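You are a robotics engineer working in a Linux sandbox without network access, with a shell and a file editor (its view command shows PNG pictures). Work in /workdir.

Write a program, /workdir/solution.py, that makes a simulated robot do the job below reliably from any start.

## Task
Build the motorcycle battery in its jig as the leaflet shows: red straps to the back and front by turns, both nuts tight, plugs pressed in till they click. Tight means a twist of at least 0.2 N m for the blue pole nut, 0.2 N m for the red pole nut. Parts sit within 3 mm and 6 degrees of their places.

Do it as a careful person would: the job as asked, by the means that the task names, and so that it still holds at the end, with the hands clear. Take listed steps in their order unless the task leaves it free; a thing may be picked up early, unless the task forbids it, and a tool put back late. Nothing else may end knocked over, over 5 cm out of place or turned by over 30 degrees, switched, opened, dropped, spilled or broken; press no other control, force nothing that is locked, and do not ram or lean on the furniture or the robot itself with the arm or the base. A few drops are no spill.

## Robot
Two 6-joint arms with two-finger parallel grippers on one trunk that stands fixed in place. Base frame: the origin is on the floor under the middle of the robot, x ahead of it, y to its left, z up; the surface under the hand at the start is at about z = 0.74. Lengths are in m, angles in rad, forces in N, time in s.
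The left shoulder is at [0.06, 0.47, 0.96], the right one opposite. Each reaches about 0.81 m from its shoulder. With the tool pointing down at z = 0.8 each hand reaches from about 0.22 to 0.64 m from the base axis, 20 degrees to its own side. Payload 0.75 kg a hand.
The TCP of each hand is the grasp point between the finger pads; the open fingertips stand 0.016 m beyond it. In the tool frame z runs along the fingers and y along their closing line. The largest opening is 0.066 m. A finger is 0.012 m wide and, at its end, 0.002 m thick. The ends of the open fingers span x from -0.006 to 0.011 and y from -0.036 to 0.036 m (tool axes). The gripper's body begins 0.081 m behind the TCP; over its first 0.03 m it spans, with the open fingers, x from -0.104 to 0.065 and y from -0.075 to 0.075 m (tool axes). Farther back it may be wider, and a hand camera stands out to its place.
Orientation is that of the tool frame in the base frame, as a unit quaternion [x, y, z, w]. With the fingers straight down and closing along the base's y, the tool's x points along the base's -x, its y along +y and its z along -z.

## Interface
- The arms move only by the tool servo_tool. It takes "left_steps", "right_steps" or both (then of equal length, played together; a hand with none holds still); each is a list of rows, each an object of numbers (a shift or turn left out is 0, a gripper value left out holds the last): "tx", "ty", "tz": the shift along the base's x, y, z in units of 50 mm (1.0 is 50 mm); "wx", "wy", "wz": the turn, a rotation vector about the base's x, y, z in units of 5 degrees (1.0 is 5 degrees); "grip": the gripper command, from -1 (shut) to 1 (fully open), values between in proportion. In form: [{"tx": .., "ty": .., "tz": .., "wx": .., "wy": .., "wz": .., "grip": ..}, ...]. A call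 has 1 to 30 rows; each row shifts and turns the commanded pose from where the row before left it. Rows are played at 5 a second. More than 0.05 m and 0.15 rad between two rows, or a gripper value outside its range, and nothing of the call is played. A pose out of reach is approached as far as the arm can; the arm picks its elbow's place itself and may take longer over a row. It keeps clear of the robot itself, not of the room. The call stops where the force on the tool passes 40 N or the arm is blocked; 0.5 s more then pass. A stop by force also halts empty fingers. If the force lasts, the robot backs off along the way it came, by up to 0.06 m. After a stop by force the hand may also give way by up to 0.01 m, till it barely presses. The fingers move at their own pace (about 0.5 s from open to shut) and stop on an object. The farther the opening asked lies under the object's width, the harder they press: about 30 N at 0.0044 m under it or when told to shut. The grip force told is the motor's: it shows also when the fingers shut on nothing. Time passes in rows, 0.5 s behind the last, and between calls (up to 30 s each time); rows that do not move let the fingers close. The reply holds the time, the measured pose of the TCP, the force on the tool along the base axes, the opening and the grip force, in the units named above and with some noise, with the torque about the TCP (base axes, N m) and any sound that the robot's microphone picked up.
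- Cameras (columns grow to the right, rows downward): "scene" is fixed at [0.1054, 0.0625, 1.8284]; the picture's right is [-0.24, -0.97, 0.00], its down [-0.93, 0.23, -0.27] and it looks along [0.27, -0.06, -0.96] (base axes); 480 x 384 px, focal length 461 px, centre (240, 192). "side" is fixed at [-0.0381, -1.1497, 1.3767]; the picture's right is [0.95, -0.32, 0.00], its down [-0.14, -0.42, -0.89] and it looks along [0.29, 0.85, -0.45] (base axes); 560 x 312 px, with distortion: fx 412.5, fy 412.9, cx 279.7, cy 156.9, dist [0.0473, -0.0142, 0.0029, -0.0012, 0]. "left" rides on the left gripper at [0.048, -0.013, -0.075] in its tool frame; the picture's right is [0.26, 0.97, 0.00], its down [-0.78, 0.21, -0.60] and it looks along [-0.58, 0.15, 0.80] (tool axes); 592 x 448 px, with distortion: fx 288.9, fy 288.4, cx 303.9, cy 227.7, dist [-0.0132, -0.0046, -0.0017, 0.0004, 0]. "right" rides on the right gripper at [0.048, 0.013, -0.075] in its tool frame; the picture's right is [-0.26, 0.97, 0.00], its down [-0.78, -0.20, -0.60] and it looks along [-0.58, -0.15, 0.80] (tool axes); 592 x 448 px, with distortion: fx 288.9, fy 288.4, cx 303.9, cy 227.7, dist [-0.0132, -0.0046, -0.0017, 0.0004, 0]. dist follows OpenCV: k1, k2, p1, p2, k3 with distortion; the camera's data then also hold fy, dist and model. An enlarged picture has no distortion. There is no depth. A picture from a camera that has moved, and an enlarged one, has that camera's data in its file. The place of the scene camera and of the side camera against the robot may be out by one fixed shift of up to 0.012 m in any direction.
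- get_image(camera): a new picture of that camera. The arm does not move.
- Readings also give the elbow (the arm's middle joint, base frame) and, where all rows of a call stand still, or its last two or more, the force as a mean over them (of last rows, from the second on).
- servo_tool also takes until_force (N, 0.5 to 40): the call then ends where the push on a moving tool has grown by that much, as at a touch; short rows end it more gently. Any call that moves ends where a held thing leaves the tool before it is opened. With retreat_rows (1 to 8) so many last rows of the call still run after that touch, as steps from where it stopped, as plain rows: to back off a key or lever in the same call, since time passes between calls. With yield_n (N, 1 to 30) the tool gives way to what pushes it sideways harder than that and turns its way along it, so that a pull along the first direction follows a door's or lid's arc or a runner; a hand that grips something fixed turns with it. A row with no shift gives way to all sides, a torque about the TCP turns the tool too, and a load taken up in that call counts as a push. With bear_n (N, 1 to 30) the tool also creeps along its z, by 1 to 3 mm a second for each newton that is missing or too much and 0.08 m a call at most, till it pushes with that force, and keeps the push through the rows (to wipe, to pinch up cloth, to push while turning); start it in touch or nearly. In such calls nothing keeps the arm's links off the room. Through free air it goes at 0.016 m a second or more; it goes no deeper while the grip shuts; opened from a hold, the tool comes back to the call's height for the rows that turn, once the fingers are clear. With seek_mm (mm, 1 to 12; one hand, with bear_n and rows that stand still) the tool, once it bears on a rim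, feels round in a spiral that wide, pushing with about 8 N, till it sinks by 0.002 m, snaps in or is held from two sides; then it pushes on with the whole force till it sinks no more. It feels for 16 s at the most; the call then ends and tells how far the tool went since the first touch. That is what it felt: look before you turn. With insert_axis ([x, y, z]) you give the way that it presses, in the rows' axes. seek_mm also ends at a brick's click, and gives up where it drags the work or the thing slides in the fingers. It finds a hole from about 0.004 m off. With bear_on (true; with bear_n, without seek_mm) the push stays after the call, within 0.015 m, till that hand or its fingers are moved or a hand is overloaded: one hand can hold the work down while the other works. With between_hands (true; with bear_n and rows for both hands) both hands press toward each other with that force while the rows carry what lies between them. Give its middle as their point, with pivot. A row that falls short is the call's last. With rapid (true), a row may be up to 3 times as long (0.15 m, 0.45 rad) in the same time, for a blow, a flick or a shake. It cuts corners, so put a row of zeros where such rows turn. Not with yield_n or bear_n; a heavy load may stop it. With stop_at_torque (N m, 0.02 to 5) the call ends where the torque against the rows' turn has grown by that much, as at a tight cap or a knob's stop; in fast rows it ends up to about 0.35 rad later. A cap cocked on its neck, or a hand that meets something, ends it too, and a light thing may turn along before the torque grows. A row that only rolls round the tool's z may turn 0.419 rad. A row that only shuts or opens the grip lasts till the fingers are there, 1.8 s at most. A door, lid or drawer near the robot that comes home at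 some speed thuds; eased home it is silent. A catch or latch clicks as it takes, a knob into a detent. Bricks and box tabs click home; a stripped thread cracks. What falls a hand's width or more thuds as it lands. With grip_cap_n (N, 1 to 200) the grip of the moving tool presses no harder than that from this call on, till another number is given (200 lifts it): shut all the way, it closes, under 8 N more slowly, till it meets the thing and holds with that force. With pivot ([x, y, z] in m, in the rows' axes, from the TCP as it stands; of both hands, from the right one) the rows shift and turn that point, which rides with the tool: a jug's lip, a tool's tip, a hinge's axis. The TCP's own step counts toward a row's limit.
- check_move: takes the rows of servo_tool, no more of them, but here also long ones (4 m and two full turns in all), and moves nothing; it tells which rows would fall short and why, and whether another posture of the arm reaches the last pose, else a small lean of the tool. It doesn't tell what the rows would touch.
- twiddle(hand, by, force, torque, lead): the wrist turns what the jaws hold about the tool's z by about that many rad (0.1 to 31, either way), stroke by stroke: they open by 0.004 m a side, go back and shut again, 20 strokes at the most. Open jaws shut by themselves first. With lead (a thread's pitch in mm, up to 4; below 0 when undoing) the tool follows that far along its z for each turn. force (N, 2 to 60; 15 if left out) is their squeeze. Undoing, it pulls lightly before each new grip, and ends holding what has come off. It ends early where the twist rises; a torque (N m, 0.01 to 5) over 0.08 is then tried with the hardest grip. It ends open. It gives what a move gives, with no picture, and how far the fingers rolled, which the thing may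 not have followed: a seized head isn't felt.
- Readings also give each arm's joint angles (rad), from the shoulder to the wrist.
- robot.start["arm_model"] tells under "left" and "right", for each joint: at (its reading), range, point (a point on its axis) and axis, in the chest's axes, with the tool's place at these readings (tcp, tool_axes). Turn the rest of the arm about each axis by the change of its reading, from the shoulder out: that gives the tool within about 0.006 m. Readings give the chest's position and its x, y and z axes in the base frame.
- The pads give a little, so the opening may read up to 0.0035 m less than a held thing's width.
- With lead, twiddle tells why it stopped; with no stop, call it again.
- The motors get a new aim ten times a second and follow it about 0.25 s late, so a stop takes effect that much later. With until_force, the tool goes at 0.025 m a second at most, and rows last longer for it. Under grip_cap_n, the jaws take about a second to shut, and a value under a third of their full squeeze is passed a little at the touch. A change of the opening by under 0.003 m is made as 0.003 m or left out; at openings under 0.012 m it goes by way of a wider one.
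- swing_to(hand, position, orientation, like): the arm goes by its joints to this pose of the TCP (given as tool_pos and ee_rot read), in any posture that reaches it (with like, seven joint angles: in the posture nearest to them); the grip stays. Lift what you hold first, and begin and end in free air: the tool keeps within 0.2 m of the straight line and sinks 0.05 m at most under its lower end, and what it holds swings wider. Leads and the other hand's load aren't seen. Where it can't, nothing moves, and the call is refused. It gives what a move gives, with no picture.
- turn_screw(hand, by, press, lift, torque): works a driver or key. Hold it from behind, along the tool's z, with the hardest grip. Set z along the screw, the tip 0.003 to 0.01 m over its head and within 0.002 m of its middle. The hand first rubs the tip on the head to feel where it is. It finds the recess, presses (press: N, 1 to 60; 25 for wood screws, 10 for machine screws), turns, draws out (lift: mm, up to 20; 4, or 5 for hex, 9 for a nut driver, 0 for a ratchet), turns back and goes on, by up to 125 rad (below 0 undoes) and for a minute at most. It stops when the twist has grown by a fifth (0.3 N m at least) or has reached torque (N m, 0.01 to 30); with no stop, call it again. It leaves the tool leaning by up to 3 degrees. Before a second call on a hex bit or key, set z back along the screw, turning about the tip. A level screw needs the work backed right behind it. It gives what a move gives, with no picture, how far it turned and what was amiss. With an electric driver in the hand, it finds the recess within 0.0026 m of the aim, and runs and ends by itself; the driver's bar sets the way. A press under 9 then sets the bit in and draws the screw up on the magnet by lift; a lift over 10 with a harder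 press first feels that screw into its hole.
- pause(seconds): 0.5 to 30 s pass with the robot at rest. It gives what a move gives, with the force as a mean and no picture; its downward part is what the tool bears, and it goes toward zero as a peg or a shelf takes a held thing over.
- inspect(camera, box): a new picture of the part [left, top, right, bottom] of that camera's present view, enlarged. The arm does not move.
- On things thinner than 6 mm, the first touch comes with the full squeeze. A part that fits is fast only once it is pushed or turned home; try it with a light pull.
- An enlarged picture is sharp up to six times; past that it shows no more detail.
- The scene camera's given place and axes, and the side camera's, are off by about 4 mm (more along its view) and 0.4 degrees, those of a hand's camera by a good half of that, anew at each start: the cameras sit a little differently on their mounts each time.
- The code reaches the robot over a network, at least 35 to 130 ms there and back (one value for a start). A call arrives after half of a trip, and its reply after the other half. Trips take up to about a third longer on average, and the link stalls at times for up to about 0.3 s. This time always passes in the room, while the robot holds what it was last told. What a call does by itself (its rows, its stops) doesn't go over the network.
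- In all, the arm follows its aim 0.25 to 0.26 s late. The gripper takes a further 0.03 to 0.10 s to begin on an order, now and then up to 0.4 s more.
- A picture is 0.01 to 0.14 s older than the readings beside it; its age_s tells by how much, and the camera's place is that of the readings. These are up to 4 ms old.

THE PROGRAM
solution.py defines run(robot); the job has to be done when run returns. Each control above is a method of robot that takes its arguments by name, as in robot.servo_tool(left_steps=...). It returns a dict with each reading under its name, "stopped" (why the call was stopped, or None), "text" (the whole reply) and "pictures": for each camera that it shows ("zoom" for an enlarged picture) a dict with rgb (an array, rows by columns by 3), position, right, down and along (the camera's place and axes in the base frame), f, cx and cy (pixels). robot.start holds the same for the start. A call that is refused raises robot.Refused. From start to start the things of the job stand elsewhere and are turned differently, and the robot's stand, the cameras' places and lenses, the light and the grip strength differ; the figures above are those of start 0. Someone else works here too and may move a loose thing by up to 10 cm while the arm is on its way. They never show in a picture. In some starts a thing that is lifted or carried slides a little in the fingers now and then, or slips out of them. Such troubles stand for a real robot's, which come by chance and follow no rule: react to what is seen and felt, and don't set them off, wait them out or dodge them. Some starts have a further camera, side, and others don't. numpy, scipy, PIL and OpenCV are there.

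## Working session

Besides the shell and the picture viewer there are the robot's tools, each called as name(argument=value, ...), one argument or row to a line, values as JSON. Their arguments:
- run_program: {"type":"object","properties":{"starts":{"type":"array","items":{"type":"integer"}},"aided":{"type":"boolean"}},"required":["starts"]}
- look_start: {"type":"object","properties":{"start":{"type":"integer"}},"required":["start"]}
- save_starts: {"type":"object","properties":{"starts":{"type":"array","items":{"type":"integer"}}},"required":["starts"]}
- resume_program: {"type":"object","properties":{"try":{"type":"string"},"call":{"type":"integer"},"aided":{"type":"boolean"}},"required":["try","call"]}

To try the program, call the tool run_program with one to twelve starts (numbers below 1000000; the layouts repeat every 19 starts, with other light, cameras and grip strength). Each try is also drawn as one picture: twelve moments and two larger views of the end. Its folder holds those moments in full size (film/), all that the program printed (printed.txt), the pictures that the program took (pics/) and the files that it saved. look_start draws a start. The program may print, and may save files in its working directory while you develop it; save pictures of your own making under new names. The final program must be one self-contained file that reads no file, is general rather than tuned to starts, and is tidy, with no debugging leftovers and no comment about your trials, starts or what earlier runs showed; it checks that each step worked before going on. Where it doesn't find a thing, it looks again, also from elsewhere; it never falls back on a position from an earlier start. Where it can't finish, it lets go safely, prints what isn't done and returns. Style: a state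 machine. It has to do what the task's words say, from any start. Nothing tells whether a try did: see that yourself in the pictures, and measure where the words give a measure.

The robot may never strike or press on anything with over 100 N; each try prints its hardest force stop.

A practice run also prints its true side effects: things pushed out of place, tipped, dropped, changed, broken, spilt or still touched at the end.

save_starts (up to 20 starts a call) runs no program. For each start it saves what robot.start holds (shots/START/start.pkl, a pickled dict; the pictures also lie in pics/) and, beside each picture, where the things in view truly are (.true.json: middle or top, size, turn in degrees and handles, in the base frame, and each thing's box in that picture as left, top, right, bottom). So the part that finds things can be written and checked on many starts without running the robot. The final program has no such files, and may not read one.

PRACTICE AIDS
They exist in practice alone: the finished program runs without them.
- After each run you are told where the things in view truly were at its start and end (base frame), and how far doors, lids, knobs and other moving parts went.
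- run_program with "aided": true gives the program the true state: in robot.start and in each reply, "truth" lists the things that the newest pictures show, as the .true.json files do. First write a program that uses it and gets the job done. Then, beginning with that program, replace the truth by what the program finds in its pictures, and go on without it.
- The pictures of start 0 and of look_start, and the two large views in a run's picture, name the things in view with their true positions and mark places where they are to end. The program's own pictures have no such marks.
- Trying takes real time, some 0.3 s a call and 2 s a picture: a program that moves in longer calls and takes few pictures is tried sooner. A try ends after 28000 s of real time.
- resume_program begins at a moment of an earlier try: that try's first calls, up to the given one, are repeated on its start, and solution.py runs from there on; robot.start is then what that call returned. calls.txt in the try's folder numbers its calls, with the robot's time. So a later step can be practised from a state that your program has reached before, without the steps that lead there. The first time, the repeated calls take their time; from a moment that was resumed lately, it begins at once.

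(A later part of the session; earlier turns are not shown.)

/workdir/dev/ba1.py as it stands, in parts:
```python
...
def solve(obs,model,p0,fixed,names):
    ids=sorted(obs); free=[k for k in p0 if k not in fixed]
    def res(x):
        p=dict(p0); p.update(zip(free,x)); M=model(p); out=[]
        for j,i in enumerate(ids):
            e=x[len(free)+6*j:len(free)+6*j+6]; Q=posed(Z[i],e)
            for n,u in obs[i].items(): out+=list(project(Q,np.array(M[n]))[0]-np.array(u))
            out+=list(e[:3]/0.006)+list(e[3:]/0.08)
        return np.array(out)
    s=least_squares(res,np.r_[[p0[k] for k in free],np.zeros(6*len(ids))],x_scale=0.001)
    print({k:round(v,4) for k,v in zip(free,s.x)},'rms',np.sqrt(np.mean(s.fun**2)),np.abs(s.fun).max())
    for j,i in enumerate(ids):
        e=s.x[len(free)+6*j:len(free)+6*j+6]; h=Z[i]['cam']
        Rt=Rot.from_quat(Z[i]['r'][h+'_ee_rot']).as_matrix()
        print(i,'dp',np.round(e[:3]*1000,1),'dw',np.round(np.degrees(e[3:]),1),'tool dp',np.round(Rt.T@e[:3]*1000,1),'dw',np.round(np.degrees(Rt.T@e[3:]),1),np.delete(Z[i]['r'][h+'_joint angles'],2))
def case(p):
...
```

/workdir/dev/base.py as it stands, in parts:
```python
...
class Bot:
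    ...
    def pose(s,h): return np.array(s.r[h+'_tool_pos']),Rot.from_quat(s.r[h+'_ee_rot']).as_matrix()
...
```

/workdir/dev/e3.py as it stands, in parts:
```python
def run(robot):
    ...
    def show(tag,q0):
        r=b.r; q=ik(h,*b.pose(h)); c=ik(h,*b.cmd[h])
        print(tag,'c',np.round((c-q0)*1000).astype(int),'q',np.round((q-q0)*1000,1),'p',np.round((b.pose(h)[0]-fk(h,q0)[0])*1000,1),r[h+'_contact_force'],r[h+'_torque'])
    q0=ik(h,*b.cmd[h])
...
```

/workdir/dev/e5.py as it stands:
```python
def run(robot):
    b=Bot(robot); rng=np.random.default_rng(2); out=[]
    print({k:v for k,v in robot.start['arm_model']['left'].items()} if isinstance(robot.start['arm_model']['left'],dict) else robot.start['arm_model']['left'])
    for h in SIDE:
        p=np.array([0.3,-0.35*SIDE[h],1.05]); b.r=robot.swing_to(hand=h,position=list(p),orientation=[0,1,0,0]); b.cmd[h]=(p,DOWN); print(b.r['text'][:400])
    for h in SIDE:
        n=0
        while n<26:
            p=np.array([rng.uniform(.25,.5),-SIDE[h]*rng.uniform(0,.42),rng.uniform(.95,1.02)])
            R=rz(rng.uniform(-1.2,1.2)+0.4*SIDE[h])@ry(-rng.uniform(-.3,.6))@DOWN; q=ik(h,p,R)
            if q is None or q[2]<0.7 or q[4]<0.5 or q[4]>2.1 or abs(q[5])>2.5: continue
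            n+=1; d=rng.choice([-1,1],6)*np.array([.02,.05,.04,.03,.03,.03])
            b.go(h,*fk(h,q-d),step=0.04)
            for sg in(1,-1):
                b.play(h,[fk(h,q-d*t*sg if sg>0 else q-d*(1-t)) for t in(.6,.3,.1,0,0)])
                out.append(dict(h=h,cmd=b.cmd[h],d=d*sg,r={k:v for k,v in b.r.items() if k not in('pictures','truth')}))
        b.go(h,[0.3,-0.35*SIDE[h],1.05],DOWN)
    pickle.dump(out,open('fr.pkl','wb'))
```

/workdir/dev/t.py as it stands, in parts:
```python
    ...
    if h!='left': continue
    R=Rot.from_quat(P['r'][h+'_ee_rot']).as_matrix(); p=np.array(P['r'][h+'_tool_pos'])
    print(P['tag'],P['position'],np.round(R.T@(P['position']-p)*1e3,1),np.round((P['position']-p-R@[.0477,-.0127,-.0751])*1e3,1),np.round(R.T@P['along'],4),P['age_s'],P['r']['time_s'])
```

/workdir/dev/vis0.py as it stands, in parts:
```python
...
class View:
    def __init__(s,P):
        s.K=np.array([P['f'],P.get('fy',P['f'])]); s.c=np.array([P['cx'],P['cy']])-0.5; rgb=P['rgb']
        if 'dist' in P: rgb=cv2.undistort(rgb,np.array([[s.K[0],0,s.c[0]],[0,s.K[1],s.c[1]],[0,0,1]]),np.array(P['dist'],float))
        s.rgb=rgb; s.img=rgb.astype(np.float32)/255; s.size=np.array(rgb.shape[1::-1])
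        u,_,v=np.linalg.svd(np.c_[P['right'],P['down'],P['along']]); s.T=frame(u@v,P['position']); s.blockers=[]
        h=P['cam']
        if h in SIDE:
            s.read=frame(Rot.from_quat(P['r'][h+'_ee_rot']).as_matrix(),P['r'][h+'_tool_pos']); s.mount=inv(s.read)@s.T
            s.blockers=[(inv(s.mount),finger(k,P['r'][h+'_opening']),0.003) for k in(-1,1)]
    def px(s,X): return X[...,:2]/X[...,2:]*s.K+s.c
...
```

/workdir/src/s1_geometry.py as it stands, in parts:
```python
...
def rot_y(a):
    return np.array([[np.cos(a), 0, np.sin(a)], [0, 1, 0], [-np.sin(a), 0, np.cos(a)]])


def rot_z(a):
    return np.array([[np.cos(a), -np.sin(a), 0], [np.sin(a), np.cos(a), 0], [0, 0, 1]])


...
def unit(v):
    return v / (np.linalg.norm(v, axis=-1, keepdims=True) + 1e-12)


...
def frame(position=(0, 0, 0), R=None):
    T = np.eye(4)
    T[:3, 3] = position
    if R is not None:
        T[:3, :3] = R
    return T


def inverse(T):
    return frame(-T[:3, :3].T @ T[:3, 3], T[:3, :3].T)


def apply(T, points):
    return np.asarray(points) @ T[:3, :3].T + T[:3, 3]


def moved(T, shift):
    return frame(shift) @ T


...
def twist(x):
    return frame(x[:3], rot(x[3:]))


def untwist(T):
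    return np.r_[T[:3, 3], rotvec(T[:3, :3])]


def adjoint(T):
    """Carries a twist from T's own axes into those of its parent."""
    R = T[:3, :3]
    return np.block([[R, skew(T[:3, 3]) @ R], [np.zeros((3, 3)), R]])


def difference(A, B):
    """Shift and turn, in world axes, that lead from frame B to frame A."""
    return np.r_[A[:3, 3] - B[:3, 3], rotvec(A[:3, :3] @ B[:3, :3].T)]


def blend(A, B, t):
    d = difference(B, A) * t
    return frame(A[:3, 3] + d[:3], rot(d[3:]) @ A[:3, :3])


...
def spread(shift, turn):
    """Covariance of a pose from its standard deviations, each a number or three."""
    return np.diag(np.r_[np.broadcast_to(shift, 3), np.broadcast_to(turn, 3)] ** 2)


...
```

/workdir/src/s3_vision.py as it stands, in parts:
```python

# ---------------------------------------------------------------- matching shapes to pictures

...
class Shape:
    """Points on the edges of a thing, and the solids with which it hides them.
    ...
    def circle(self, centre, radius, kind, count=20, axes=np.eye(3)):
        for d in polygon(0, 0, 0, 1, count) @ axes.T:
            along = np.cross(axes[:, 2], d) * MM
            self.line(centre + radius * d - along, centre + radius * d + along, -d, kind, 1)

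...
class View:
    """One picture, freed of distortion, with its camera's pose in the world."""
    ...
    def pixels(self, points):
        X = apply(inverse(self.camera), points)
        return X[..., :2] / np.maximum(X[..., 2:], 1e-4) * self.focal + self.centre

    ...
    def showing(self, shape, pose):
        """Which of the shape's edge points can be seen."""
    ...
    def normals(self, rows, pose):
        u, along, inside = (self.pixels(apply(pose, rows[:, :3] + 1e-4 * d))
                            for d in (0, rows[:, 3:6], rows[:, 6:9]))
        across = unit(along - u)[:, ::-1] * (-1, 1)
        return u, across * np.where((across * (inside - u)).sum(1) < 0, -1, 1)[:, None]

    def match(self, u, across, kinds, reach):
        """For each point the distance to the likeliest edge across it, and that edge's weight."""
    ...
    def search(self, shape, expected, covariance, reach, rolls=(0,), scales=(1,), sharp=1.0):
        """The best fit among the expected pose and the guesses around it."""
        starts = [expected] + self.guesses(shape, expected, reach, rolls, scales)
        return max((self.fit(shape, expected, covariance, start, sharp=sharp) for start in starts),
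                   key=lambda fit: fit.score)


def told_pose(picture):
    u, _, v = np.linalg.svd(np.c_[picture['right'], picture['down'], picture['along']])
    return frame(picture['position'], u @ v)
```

```bash
cd /workdir/src; cat > s2_arm.py <<'E'

# ---------------------------------------------------------------- one arm

UPPER_ARM, ELBOW_ANGLE, FOREARM, HAND = 0.30585, 0.19595, 0.3, 0.1997
MAX_OPENING = 0.066
FRICTION = np.array([3.2, 12.0, 6.5, 2.6, 3.0, 2.4]) * 1e-3     # rad by which each joint trails
DROOP = np.array([0, 2.6, 2.0, 10.0, 8.0, 0]) * 1e-3            # rad by which it sinks for each N m

# What the readings leave out: joint offsets, sag, stand, link lengths and camera mount.
OFFSET, SAG, STAND, LENGTH, MOUNT = np.s_[0:6], np.s_[6:12], np.s_[12:15], np.s_[15:17], np.s_[17:23]
ERROR_SIZES = np.r_[[0.04] * 6, 1e-6, 0.002, 0.003, 0.01, 0.012, 1e-6, [0.012] * 3, [0.002] * 2,
                    0.003, 0.003, 0.004, [0.005] * 3]


class Arm:
    """Kinematics, calibration and motion of one arm. Poses are true poses, not read ones."""

    def __init__(self, robot, name):
        self.robot, self.name = robot, name
        self.side = -1 if name == 'left' else 1
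        start = robot.start
        self.shoulder = np.add(start['chest position'], start['arm_model'][name]['point'][1])
        self.errors = np.zeros(len(ERROR_SIZES))
        self.sightings = []
        self.lag = np.zeros(6)
        self.read(start)
        self.mount = inverse(self.chain(self.q)[0]) @ told_pose(start['pictures'][name])
        self.lens = self.mount

    def chain(self, q, stretch=(0, 0)):
        """The tool's pose, and a point on and the axis of each joint."""
        waist = rot_z(self.side * q[0])
        elbow = self.shoulder + waist @ rot_y(q[1] + ELBOW_ANGLE)[:, 2] * (UPPER_ARM + stretch[0])
        forearm = waist @ rot_y(q[1] + q[2])
        wrist = elbow + forearm[:, 2] * (FOREARM + stretch[1])
        fork = forearm @ rot_z(self.side * q[3])
        R = fork @ rot_y(q[4]) @ rot_z(self.side * q[5])
        points = np.array([self.shoulder, self.shoulder, elbow, wrist, wrist, wrist])
        axes = np.array([self.side * UP, waist[:, 1], waist[:, 1],
                         self.side * forearm[:, 2], fork[:, 1], self.side * R[:, 2]])
        return frame(wrist + R[:, 2] * HAND, R), points, axes

    def jacobian(self, q, point):
        _, points, axes = self.chain(q)
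        return np.c_[np.cross(axes, point - points), axes].T

    def weight_torques(self, q):
        tool, points, axes = self.chain(q)
        centres = np.array([0.3 * points[1] + 0.7 * points[2], 0.4 * points[2] + 0.6 * points[3],
                            apply(tool, (-0.012, 0, -0.12))])
        borne = np.array([[8, 7, 7.4]] * 2 + [[0, 7, 7.4]] + [[0, 0, 7.4]] * 3)
        levers = borne @ centres - borne.sum(1)[:, None] * points
        return levers[:, 0] * axes[:, 1] - levers[:, 1] * axes[:, 0]

    def solve(self, tool):
        """The joint angles of the ideal arm for a pose; one too far is approached."""
        wrist = tool[:3, 3] - tool[:3, 2] * HAND - self.shoulder
        d = min(np.linalg.norm(wrist), UPPER_ARM + FOREARM - 1e-4)
        heading = np.arctan2(wrist[1], wrist[0])
        fall = np.arctan2(np.hypot(*wrist[:2]), wrist[2])
        upper = fall - np.arccos((UPPER_ARM ** 2 + d * d - FOREARM ** 2) / (2 * UPPER_ARM * d))
        lower = fall + np.arccos((FOREARM ** 2 + d * d - UPPER_ARM ** 2) / (2 * FOREARM * d))
        M = (rot_z(heading) @ rot_y(lower)).T @ tool[:3, :3]
        return np.array([self.side * heading, upper - ELBOW_ANGLE, lower - upper + ELBOW_ANGLE,
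                         self.side * np.arctan2(M[1, 2], M[0, 2]), np.arccos(np.clip(M[2, 2], -1, 1)),
                         self.side * np.arctan2(M[2, 1], -M[2, 0])])

    def bend(self, q):
        return self.errors[OFFSET] + self.errors[SAG] * self.weight_torques(q)

    def camera(self, q=None):
        q = self.q if q is None else q
        flange = self.chain(q + self.bend(q), self.errors[LENGTH])[0]
        return moved(flange, self.errors[STAND]) @ twist(self.errors[MOUNT]) @ self.mount

    def tool(self, q=None):
        return self.camera(q) @ inverse(self.lens)

    def joints_for(self, tool):
        """The joint readings at which the tool truly has this pose."""
        flange = moved(tool @ self.lens @ inverse(twist(self.errors[MOUNT]) @ self.mount), -self.errors[STAND])
        q = self.solve(flange)
        q = self.solve(moved(flange, self.chain(q)[0][:3, 3] - self.chain(q, self.errors[LENGTH])[0][:3, 3]))
        return q - self.bend(q - self.errors[OFFSET])

    def strain(self, tool):
        """0 for an easy pose, 1 or more for one at the arm's limits."""
        wrist = tool[:3, 3] - tool[:3, 2] * HAND - self.shoulder
        if not 0.2 < np.linalg.norm(wrist) < 0.62:
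            return 9.0
        q = self.joints_for(tool)
        stretch = np.linalg.norm(self.chain(q)[1][3] - self.shoulder)
        return max(0, (stretch - 0.55) / 0.048, (abs(q[3]) - 1.3) / 0.6, (0.55 - q[4]) / 0.3,
                   (q[4] - 2.0) / 0.13, (abs(q[5]) - 2.6) / 0.35, (q[2] - 2.6) / 0.3)

    # Calibration

    def sensitivity(self, q):
        """How the camera shifts and turns, in world axes, with each of the errors."""
        flange, points, axes = self.chain(q + self.bend(q))
        eye = apply(flange, self.mount[:3, 3])
        joints = self.jacobian(q + self.bend(q), eye)
        shifts = np.c_[np.eye(3), unit(points[2] - points[1]), unit(points[3] - points[2])]
        return np.c_[joints, joints * self.weight_torques(q), np.r_[shifts, 0 * shifts],
                     adjoint(moved(flange, -eye))]

    def calibrate(self):
        """Fits the errors to the sightings: joint readings, the camera's pose seen there, its covariance."""
        for _ in range(3):
            information = np.diag(ERROR_SIZES ** -2.0)
            pull = -information @ self.errors
            for q, camera, covariance in self.sightings:
                miss = difference(camera, self.camera(q))
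                weight = np.linalg.inv(covariance + spread(0.4 * MM, 0.1 * DEG))
                if len(self.sightings) > 4:
                    weight = weight / (1 + miss @ weight @ miss / 30)
                J = self.sensitivity(q)
                information += J.T @ weight @ J
                pull += J.T @ weight @ miss
            self.errors += np.linalg.solve(information, pull)
        self.doubt = np.linalg.inv(information)

    def camera_covariance(self):
        J = self.sensitivity(self.q)
        return J @ self.doubt @ J.T + spread(0.5 * MM, 0.15 * DEG)

    # Motion

    def read(self, reply):
        """Takes the joint angles that agree best with the readings of the joints and of the tool."""
        self.reply = reply
        q = np.delete(np.array(reply[self.name + '_joint angles'], float), 2)
        tool = frame(reply[self.name + '_tool_pos'], Rotation.from_quat(reply[self.name + '_ee_rot']).as_matrix())
        trust = np.repeat([1 / 0.13, 1 / 0.9], 3)
        A = np.r_[self.jacobian(q, tool[:3, 3]) * trust[:, None], np.eye(6) / 0.6]
        self.q = q + np.linalg.lstsq(A, np.r_[difference(tool, self.chain(q)[0]) * trust, np.zeros(6)], rcond=None)[0]
        self.opening = reply[self.name + '_opening']
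        self.force = np.array(reply[self.name + '_contact_force'])
        self.torque = np.array(reply[self.name + '_torque'])

    def command(self, q, lag):
        return self.chain(q + lag - DROOP * self.weight_torques(q))[0]

    def rows_between(self, A, B):
        step = difference(B, A)
        count = int(max(np.linalg.norm(step[:3]) / 0.048, np.linalg.norm(step[3:]) / 0.145)) + 1
        values = np.r_[step[:3] / 0.05, step[3:] / (5 * DEG)] / count
        return [dict(zip(('tx', 'ty', 'tz', 'wx', 'wy', 'wz'), map(float, values))) for _ in range(count)]

    def play(self, path, opening=None, touching=False, **options):
        """Passes through joint readings, a row each, leading every joint by what it trails."""
        q, lag, way = self.q.copy(), self.lag.copy(), np.zeros(6)
        last = self.command(q, lag)
        rows = []
        for target in path:
            moving = np.abs(target - q) > 0.0008
            way = np.where(moving, np.sign(target - q), way)
            lag = np.where(way != 0, way * FRICTION, np.clip(lag, -FRICTION, FRICTION))
            q = np.where(moving, target, q)
            aim = self.command(q, lag)
            rows += self.rows_between(last, aim)
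            last = aim
        if opening is not None:
            rows[0]['grip'] = float(np.clip(2 * opening / MAX_OPENING - 1, -1, 1))
        for k in range(0, len(rows), 30):
            self.read(self.robot.servo_tool(**{self.name + '_steps': rows[k:k + 30]}, **options))
            if self.reply['stopped']:
                self.lag = np.zeros(6)
                return False
        self.lag = lag + q - self.q
        if not touching:
            self.lag = np.clip(self.lag, -FRICTION, FRICTION)
        return True

    def line(self, goal, step=0.03, start=None):
        """Joint readings along the straight way to a pose."""
        start = self.tool() if start is None else start
        d = difference(goal, start)
        count = int(max(np.linalg.norm(d[:3]) / step, np.linalg.norm(d[3:]) / (4 * step))) + 1
        return [self.joints_for(blend(start, goal, k / count)) for k in range(1, count + 1)]

    def go(self, goal, step=0.03, rest=1, **options):
        path = self.line(goal, step)
        return self.play(path + path[-1:] * rest, **options)

    def grip(self, opening, **options):
        """Moves the fingers alone."""
        row = {'grip': float(np.clip(2 * opening / MAX_OPENING - 1, -1, 1))}
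        before = self.q
        self.read(self.robot.servo_tool(**{self.name + '_steps': [row]}, **options))
        self.lag += before - self.q

    def align(self, goal, allowed, point=np.zeros(3), tries=6):
        """Corrects the pose till a point of the tool is within the allowed shifts and turns of its place."""
        for attempt in range(tries + 1):
            now = self.tool() @ frame(point)
            miss = difference(goal @ frame(point), now) / allowed
            if np.hypot(*miss[:2]) < 1 and np.abs(miss).max() < 1:
                return True
            if attempt < tries:
                A = np.r_[self.jacobian(self.q, now[:3, 3]) / allowed[:, None], np.diag(0.15 / 0.003 * FRICTION / 0.004)]
                self.play([self.q + np.linalg.lstsq(A, np.r_[miss, np.zeros(6)], rcond=None)[0]] * 2)
        return False

E
cat > /workdir/dev/lib.py <<'E'
"""dev: loads the sources into this namespace"""
import glob,pickle,json,sys,time,os
for _f in sorted(glob.glob('/workdir/src/s[0-9]*.py')): exec(compile(open(_f).read(),_f,'exec'))
np.set_printoptions(precision=4,suppress=True,linewidth=200)
class Fake:
    def __init__(s,start): s.start=start
def start_of(n): return pickle.load(open(f'/workdir/shots/{n}/start.pkl','rb'))
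def draw(view,shape,pose,im=None,colour=(255,0,255),k=1):
    if im is None:
        im=np.uint8(view.image*255)
        if k!=1: im=cv2.resize(im,None,fx=k,fy=k,interpolation=cv2.INTER_CUBIC)
    rows=shape.rows[view.showing(shape,pose)]
    for p in view.pixels(apply(pose,rows[:,:3])): cv2.circle(im,tuple(np.int32(np.round(((p+.5)*k-.5)*16))),16,colour,-1,cv2.LINE_AA,4)
    return im
def sheet(tiles,n,path):
    H=max(t.shape[0] for t in tiles); W=max(t.shape[1] for t in tiles)
    tiles=[np.pad(t,((0,H-t.shape[0]),(0,W-t.shape[1]),(0,0))) for t in tiles]
    while len(tiles)%n: tiles.append(tiles[0]*0)
    cv2.imwrite(path,np.vstack([np.hstack(tiles[i:i+n]) for i in range(0,len(tiles),n)])[...,::-1])
def refine(build,p,free,items,reaches=(6,4,3,2,2),sig=0.003,quiet=False):
    "items: [view,pose,expected,covariance]; poses are updated in place"
    p=dict(p); p0=dict(p)
    for reach in reaches:
        sh=build(p); Hs=np.eye(len(free))/sig**2; gs=Hs@np.array([p0[k]-p[k] for k in free]); keep=[]; tot=[]
        alts=[build({**p,k:p[k]+1e-5}) for k in free]
        for it in items:
            v,T,T0,C=it[:4]; ok=v.showing(sh,T); E=sh.rows[ok]
            if len(E)<10: keep.append(None); continue
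            u,n=v.normals(E,T); d,w=v.match(u,n,E[:,9].astype(int),reach); J=v.jacobian(E,T,n)
            Jp=np.array([((a.rows[ok,:3]-E[:,:3])*J[:,:3]).sum(1)/1e-5 for a in alts]).T
            ww=0.3*w/(1+(d/(reach*0.6))**2)**2; P=np.linalg.inv(C)
            A=np.linalg.inv(J.T@(J*ww[:,None])+P); B=J.T@(Jp*ww[:,None]); a=J.T@(ww*d)-P@untwist(inverse(T0)@T)
            Hs+=Jp.T@(Jp*ww[:,None])-B.T@A@B; gs+=Jp.T@(ww*d)-B.T@A@a; keep.append((A,B,a)); tot.append(np.mean(w*np.exp(-d**2)))
        x=np.linalg.solve(Hs,gs)
        for k,dx in zip(free,x): p[k]+=dx
        for it,kk in zip(items,keep):
            if kk: it[1]=it[1]@twist(kk[0]@(kk[2]-kk[1]@x))
    if not quiet: print('score %.2f'%np.mean(tot),' '.join('%s=%.2f(%.2f)'%(k,p[k]*1000,s*1000) for k,s in zip(free,np.sqrt(np.diag(np.linalg.inv(Hs))))))
    return p
E
cd /workdir/dev; cat > fing.py <<'E'
from lib import *
FP=dict(x0=-.006,x1=.0065,t=.002,xa=-.026,xb=.029,tb=.018,xc=.027,zt=.016)
def fingers(p,opening):
    s=Shape(); zb=-.032
    for k in(-1,1):
        P=lambda x,y,z:np.array([x,k*(opening/2+y),z]); out=np.array([0,k,0.])
        s.line(P(p['x0'],0,p['zt']),P(p['x1'],0,p['zt']),out-UP,DARK,10)
        a,b=P(p['x0'],0,p['zt']),P(p['xa'],0,zb); s.line(a,a+(b-a)*.6,out,DARK,16)
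        a,b=P(p['x1'],p['t'],p['zt']),P(p['xb'],p['tb'],zb); s.line(a,a+(b-a)*.35,[-1,0,0],DARK,12)
        s.line(P(p['x1'],0,p['zt']),P(p['x1'],p['t'],p['zt']),[-1,0,0],DARK,2)
    return s
items=[]
for n in range(19):
    S=start_of(n)
    for h in('left','right'):
        a=Arm(Fake(S),h); s=a.side
        M=frame([.0478,.0127*s,-.0752],told_pose(dict(position=[0,0,0],right=[-.2563*s,.9666,0],down=[-.7755,-.2056*s,-.597],along=[-.5770,-.1528*s,.8023]))[:3,:3])
        v=View(S['pictures'][h],M); C=adjoint(frame(M[:3,3]))@spread(.0025,.25*DEG)@adjoint(frame(M[:3,3])).T
        f=v.search(fingers(FP,.066),np.eye(4),C,20); items.append([v,f.pose,np.eye(4),C,h,f.score])
print(np.round([i[5] for i in items],2))
p=refine(lambda p:fingers(p,.066),FP,['x0','x1','t','xa','xb','tb','zt'],items)
p=refine(lambda p:fingers(p,.066),p,['x0','x1','t','xa','xb','tb','zt'],items)
X=np.array([untwist(i[1]) for i in items])*1000; print(X[::2].mean(0),X[::2].std(0)); print(X[1::2].mean(0),X[1::2].std(0))
sheet([draw(i[0],fingers(p,.066),i[1],k=2)[200:640,200:1000] for i in items[:8]],2,'../pics/m1.png')
E
python3 fing.py
```

```text
[0.4  0.26 0.25 0.22 0.23 0.31 0.4  0.25 0.31 0.24 0.27 0.24 0.23 0.23 0.33 0.24 0.28 0.26 0.24 0.29 0.32 0.3  0.25 0.23 0.3  0.29 0.32 0.29 0.32 0.23 0.25 0.25 0.25 0.25 0.31 0.15 0.28 0.22]
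score 0.31 x0=-3.84(0.48) x1=9.09(0.41) t=0.65(1.20) xa=-18.05(0.83) xb=26.62(0.64) tb=16.27(2.86) zt=16.75(0.42)
score 0.44 x0=-3.72(0.43) x1=9.70(0.41) t=1.73(0.32) xa=-13.90(0.52) xb=21.13(0.78) tb=17.64(2.22) zt=16.74(0.42)
[-0.2748 -0.0212  0.479  -0.386  -0.0442  0.6731] [1.8524 1.452  2.9573 1.1828 0.6941 1.4189]
[ 0.2298  0.0762 -0.5602  0.7866  0.0232 -1.0174] [1.7701 1.561  2.1662 1.0363 0.6074 1.5522]
```

View /workdir/pics/m1.png

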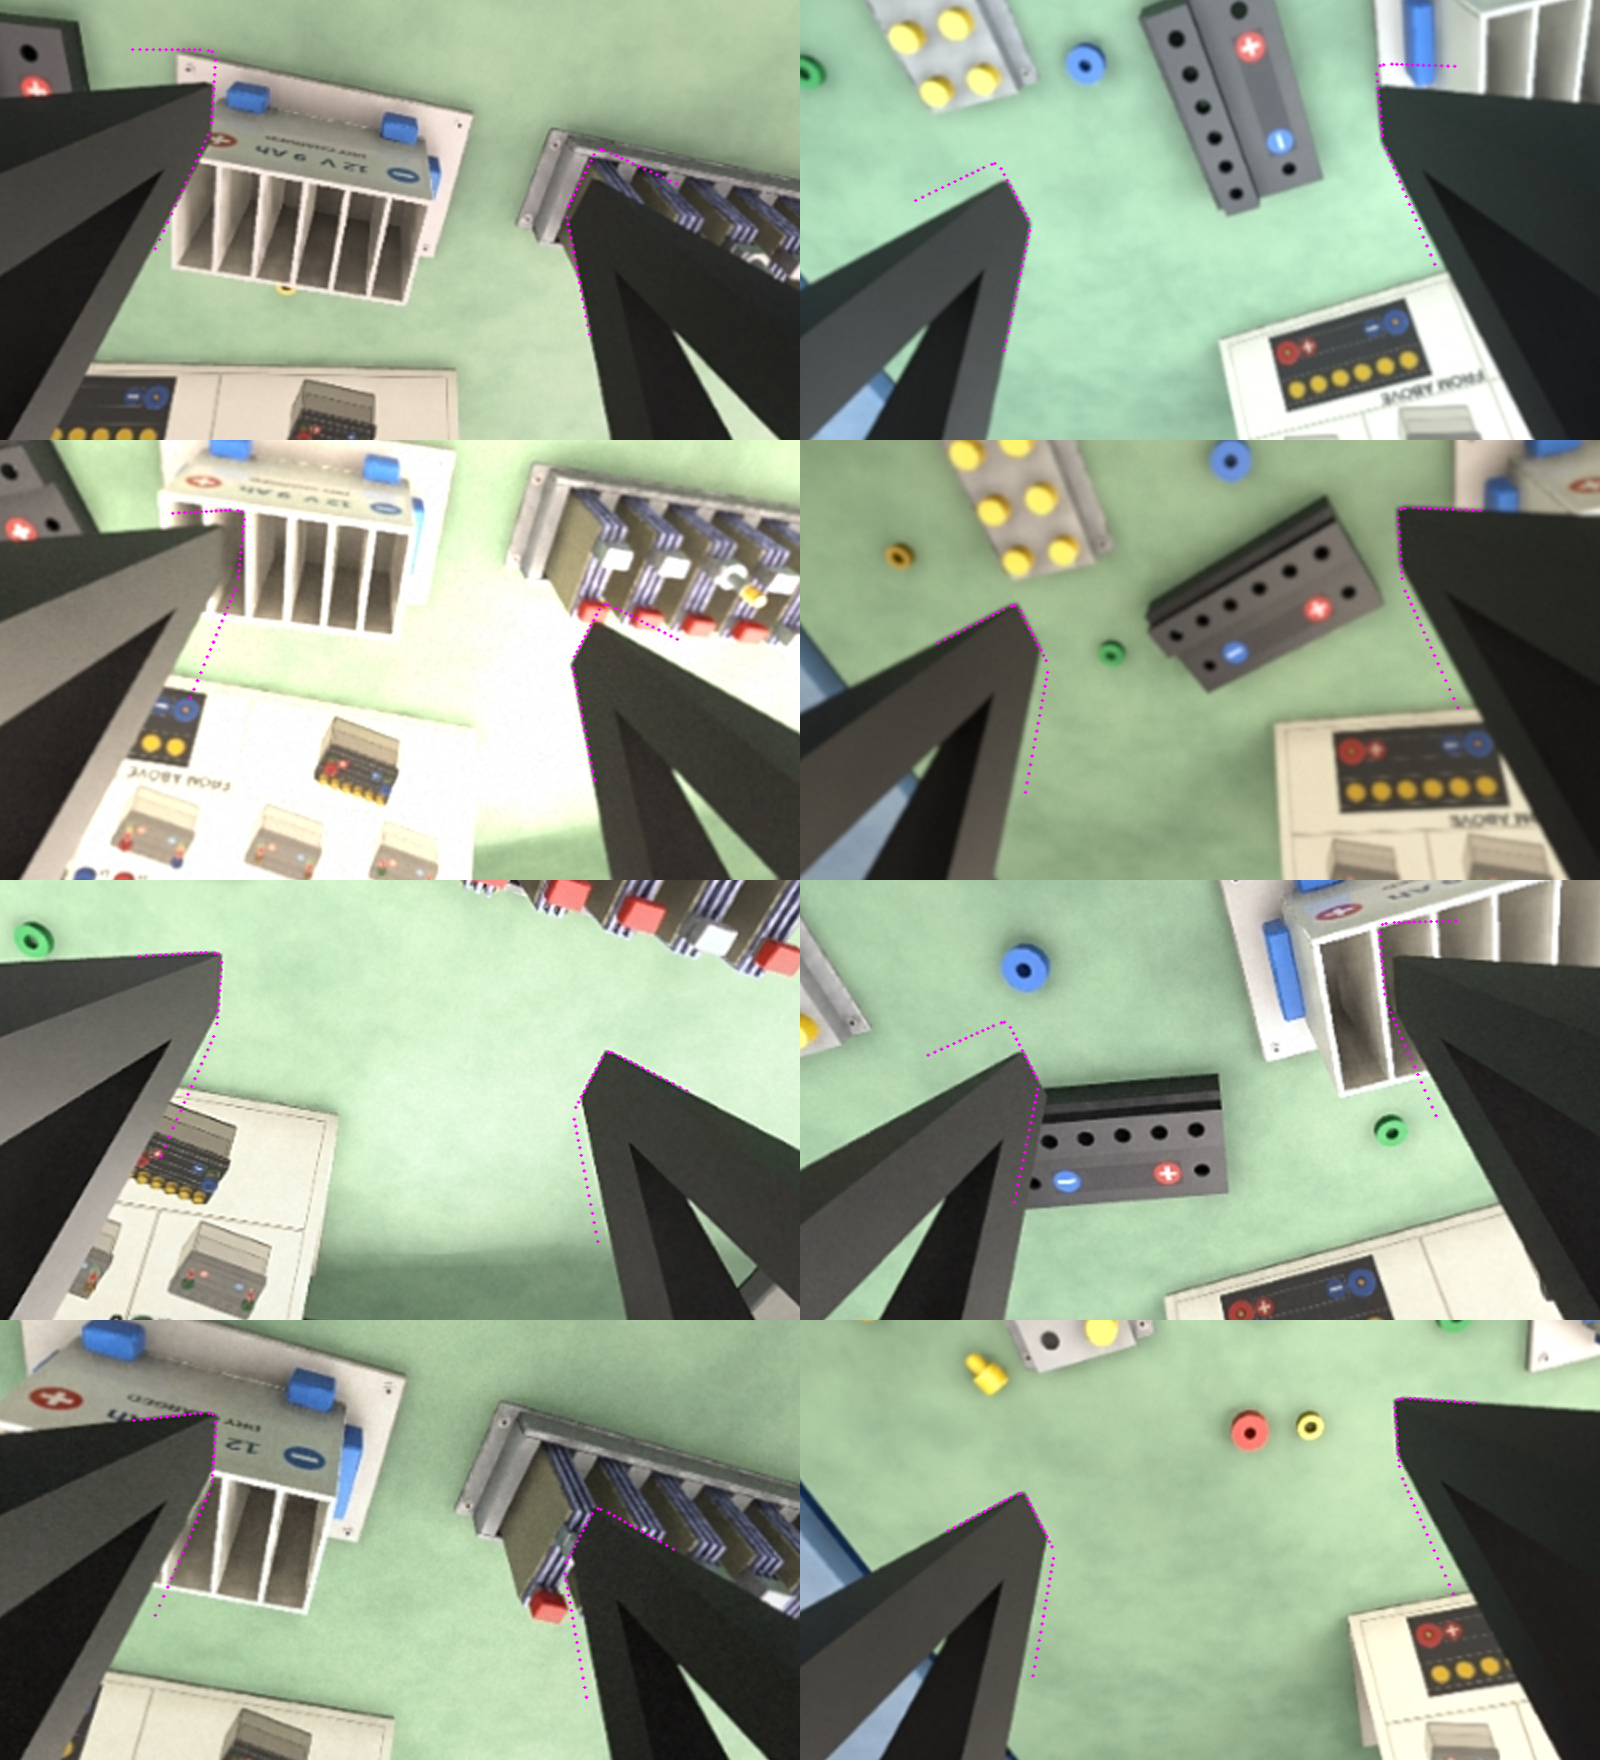

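```bash
cd /workdir/dev; sed -i 's/^FP=.*/FP=dict(x0=-.0045,x1=.0055,t=.0017,xa=-.0145,xb=.017,tb=.0176,xc=.027,zt=.016)/' fing.py; python3 fing.py
```

```text
[0.77 0.78 0.63 0.74 0.82 0.66 0.72 0.81 0.77 0.79 0.81 0.59 0.81 0.76 0.76 0.8  0.73 0.77 0.75 0.68 0.68 0.74 0.8  0.75 0.67 0.76 0.72 0.78 0.64 0.77 0.75 0.78 0.52 0.49 0.72 0.8  0.7  0.73]
score 0.78 x0=-1.63(0.41) x1=8.10(0.40) t=1.48(0.23) xa=-11.34(0.45) xb=18.30(0.70) tb=19.95(1.88) zt=15.60(0.41)
score 0.78 x0=-1.46(0.41) x1=8.28(0.40) t=1.44(0.23) xa=-11.12(0.45) xb=18.26(0.70) tb=20.75(1.90) zt=15.59(0.41)
[-0.1207 -0.3003  0.1238 -1.4837 -0.0468  1.8432] [1.4014 0.8339 2.3472 0.6744 0.5086 0.965 ]
[ 0.095   0.4211 -0.1542  1.6603  0.0586 -1.8008] [1.5399 1.6997 2.6047 1.0492 0.3986 1.5273]
```

View /workdir/pics/m1.png

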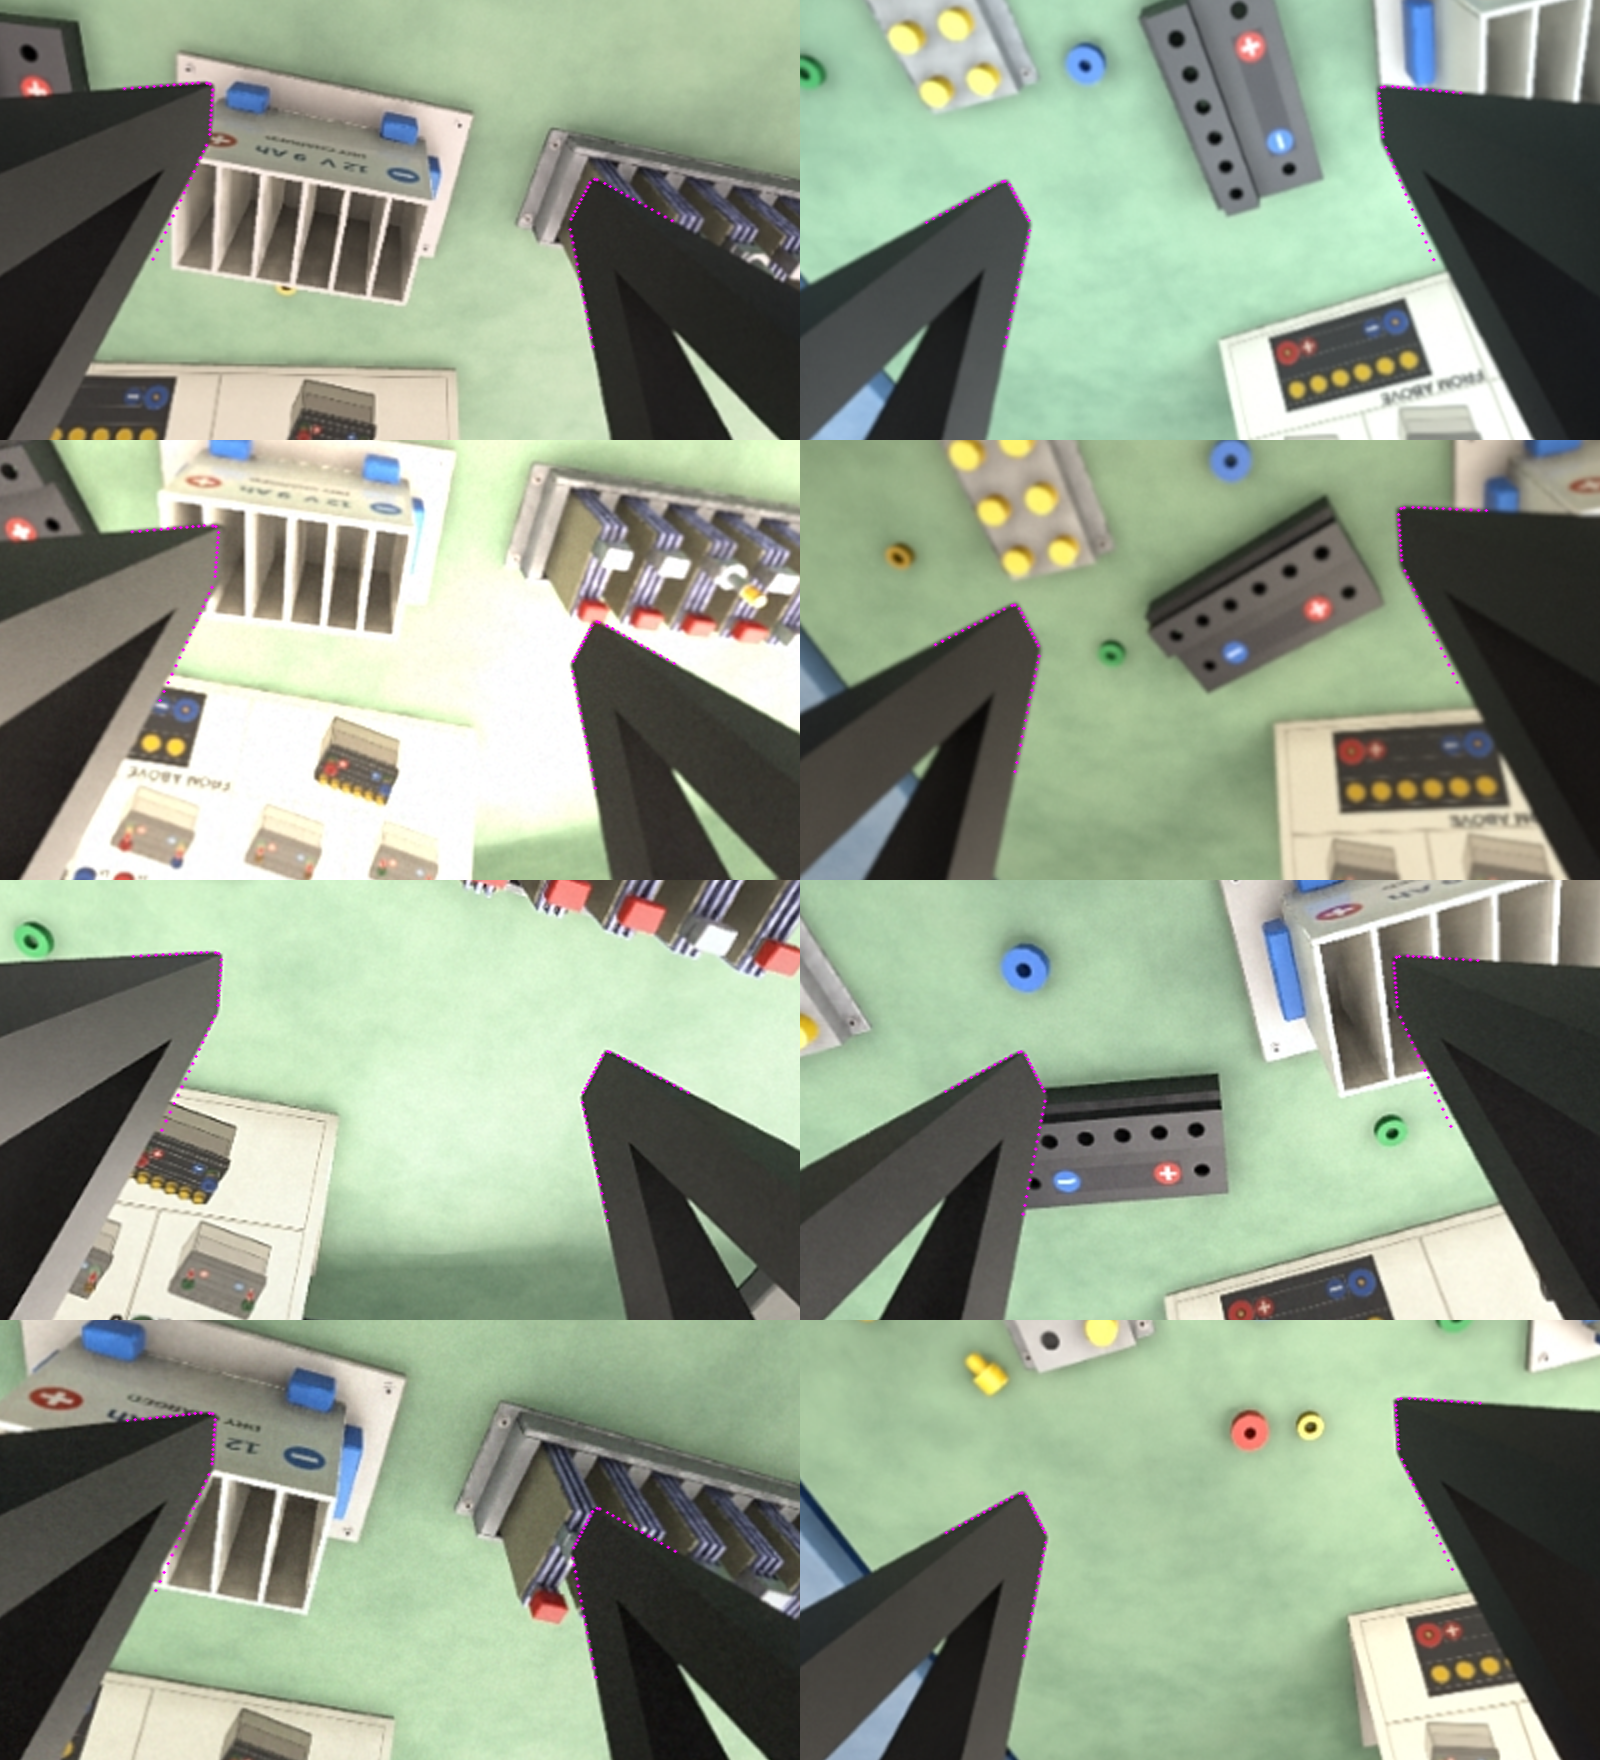

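```bash
cd /workdir/dev; sed -i "s/^FP=.*/FP=dict(x0=-.0015,x1=.0083,t=.0015,xa=-.013,ya=.002,xb=.0183,tb=.0207,zt=.0156)/; s/P(p\['xa'\],0,zb)/P(p['xa'],p['ya'],zb)/; s/'xa','xb'/'xa','ya','xb'/g" fing.py; python3 fing.py;  python3 - <<'E'
import cv2,numpy as np
im=cv2.imread('/workdir/pics/m1.png'); cv2.imwrite('/workdir/pics/m1.png',im[880:])
E
ls ../runs/006_start6/pics | head -30; python3 - <<'E'
import pickle
D=pickle.load(open('/workdir/runs/006_start6/data.pkl','rb')); print([(p['cam'],p['tag']) for p in D['pics'] if p['tag'].startswith('hand')])
E
```

```text
[0.93 0.85 0.69 0.94 0.84 0.72 0.83 0.9  0.81 0.88 0.9  0.76 0.9  0.9  0.8  0.88 0.86 0.92 0.86 0.85 0.75 0.85 0.84 0.82 0.7  0.79 0.76 0.88 0.77 0.93 0.89 0.83 0.84 0.57 0.7  0.81 0.86 0.81]
score 0.92 x0=-1.53(0.41) x1=8.35(0.40) t=1.63(0.23) xa=-17.81(0.68) ya=4.32(0.28) xb=17.47(0.73) tb=23.66(2.01) zt=15.57(0.41)
score 0.92 x0=-1.61(0.41) x1=8.28(0.40) t=1.61(0.24) xa=-18.26(0.69) ya=4.50(0.28) xb=16.93(0.74) tb=25.27(2.06) zt=15.60(0.41)
[-0.0837 -0.2406  0.0169 -0.4555 -0.028   1.4399] [1.6002 0.9305 2.3854 0.6071 0.419  1.1076]
[ 0.0132  0.4162  0.0052  0.4272  0.03   -0.8302] [1.5236 1.8219 2.5963 1.2782 0.3194 1.7076]
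000_left.json
000_left.png
000_right.json
000_right.png
000_scene.json
000_scene.png
000_side.json
000_side.png
004_scene.json
004_scene.png
005_zoom.json
005_zoom.png
006_zoom.json
006_zoom.png
007_zoom.json
007_zoom.png
011_left.json
011_left.png
014_left.json
014_left.png
016_left.json
016_left.png
020_left.json
020_left.png
023_left.json
023_left.png
025_left.json
025_left.png
028_left.json
028_left.png
[('side', 'handright'), ('side', 'handright'), ('side', 'handright'), ('side', 'handright'), ('side', 'handright'), ('side', 'handright')]
```

View /workdir/pics/m1.png

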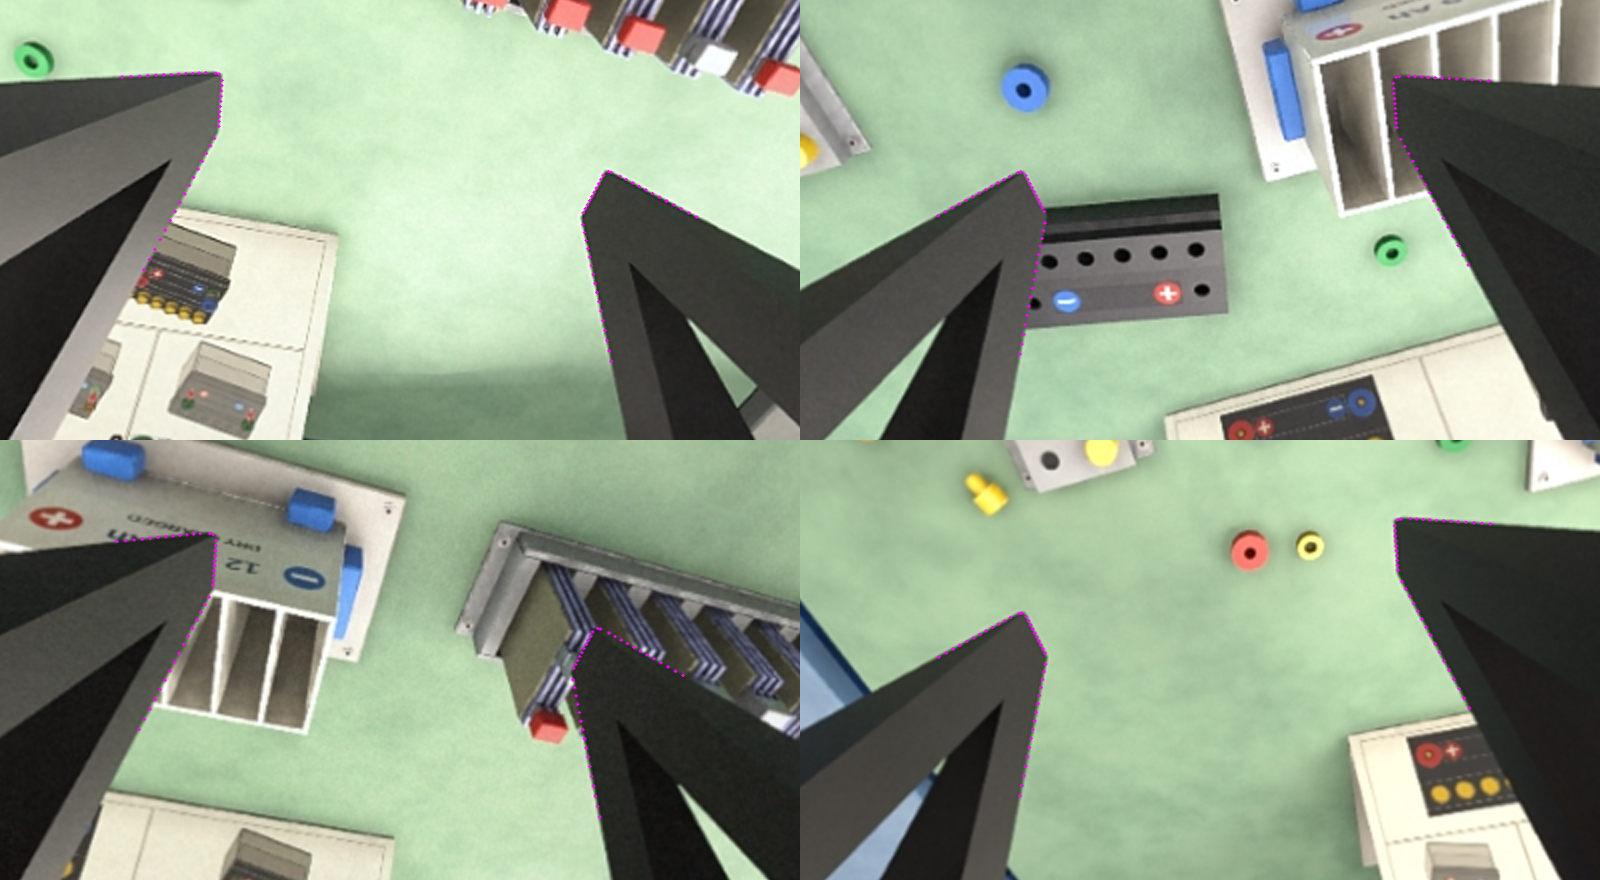

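```bash
cd /workdir; cat runs/005_start0/pics/040_left.json; echo; cat runs/005_start0/pics/041_zoom.json; echo; grep -n "inspect" runs/005_start0/calls.txt | head -8; P=runs/006_start6/pics; python3 - <<'E'
import pickle,cv2,numpy as np
D=pickle.load(open('/workdir/runs/006_start6/data.pkl','rb')); t=[p['rgb'] for p in D['pics'] if p['tag'].startswith('hand')]
cv2.imwrite('/workdir/pics/m1.png',np.vstack([np.hstack(t[:3]),np.hstack(t[3:])])[...,::-1])
E
```

```text
{"position": [0.2656, 0.3247, 1.0176], "right": [-0.2349, 0.9664, -0.104], "down": [0.524, 0.2161, 0.8239], "along": [0.8186, 0.139, -0.5571], "f": 288.9, "cx": 303.9, "cy": 227.7, "fy": 288.4, "dist": [-0.0132, -0.0046, -0.0017, 0.0004, 0], "model": "radial", "age_s": 0.133}
{"position": [0.2656, 0.3247, 1.0175], "right": [-0.2348, 0.9664, -0.104], "down": [0.5239, 0.216, 0.8239], "along": [0.8187, 0.1389, -0.557], "f": 842.0, "cx": 284.1, "cy": 524.5, "age_s": 0.122}
6:6 6.0 s inspect
11:11 9.4 s inspect
16:16 14.1 s inspect
21:21 17.4 s inspect
26:26 21.7 s inspect
31:31 28.3 s inspect
36:36 31.7 s inspect
41:41 35.1 s inspect
```

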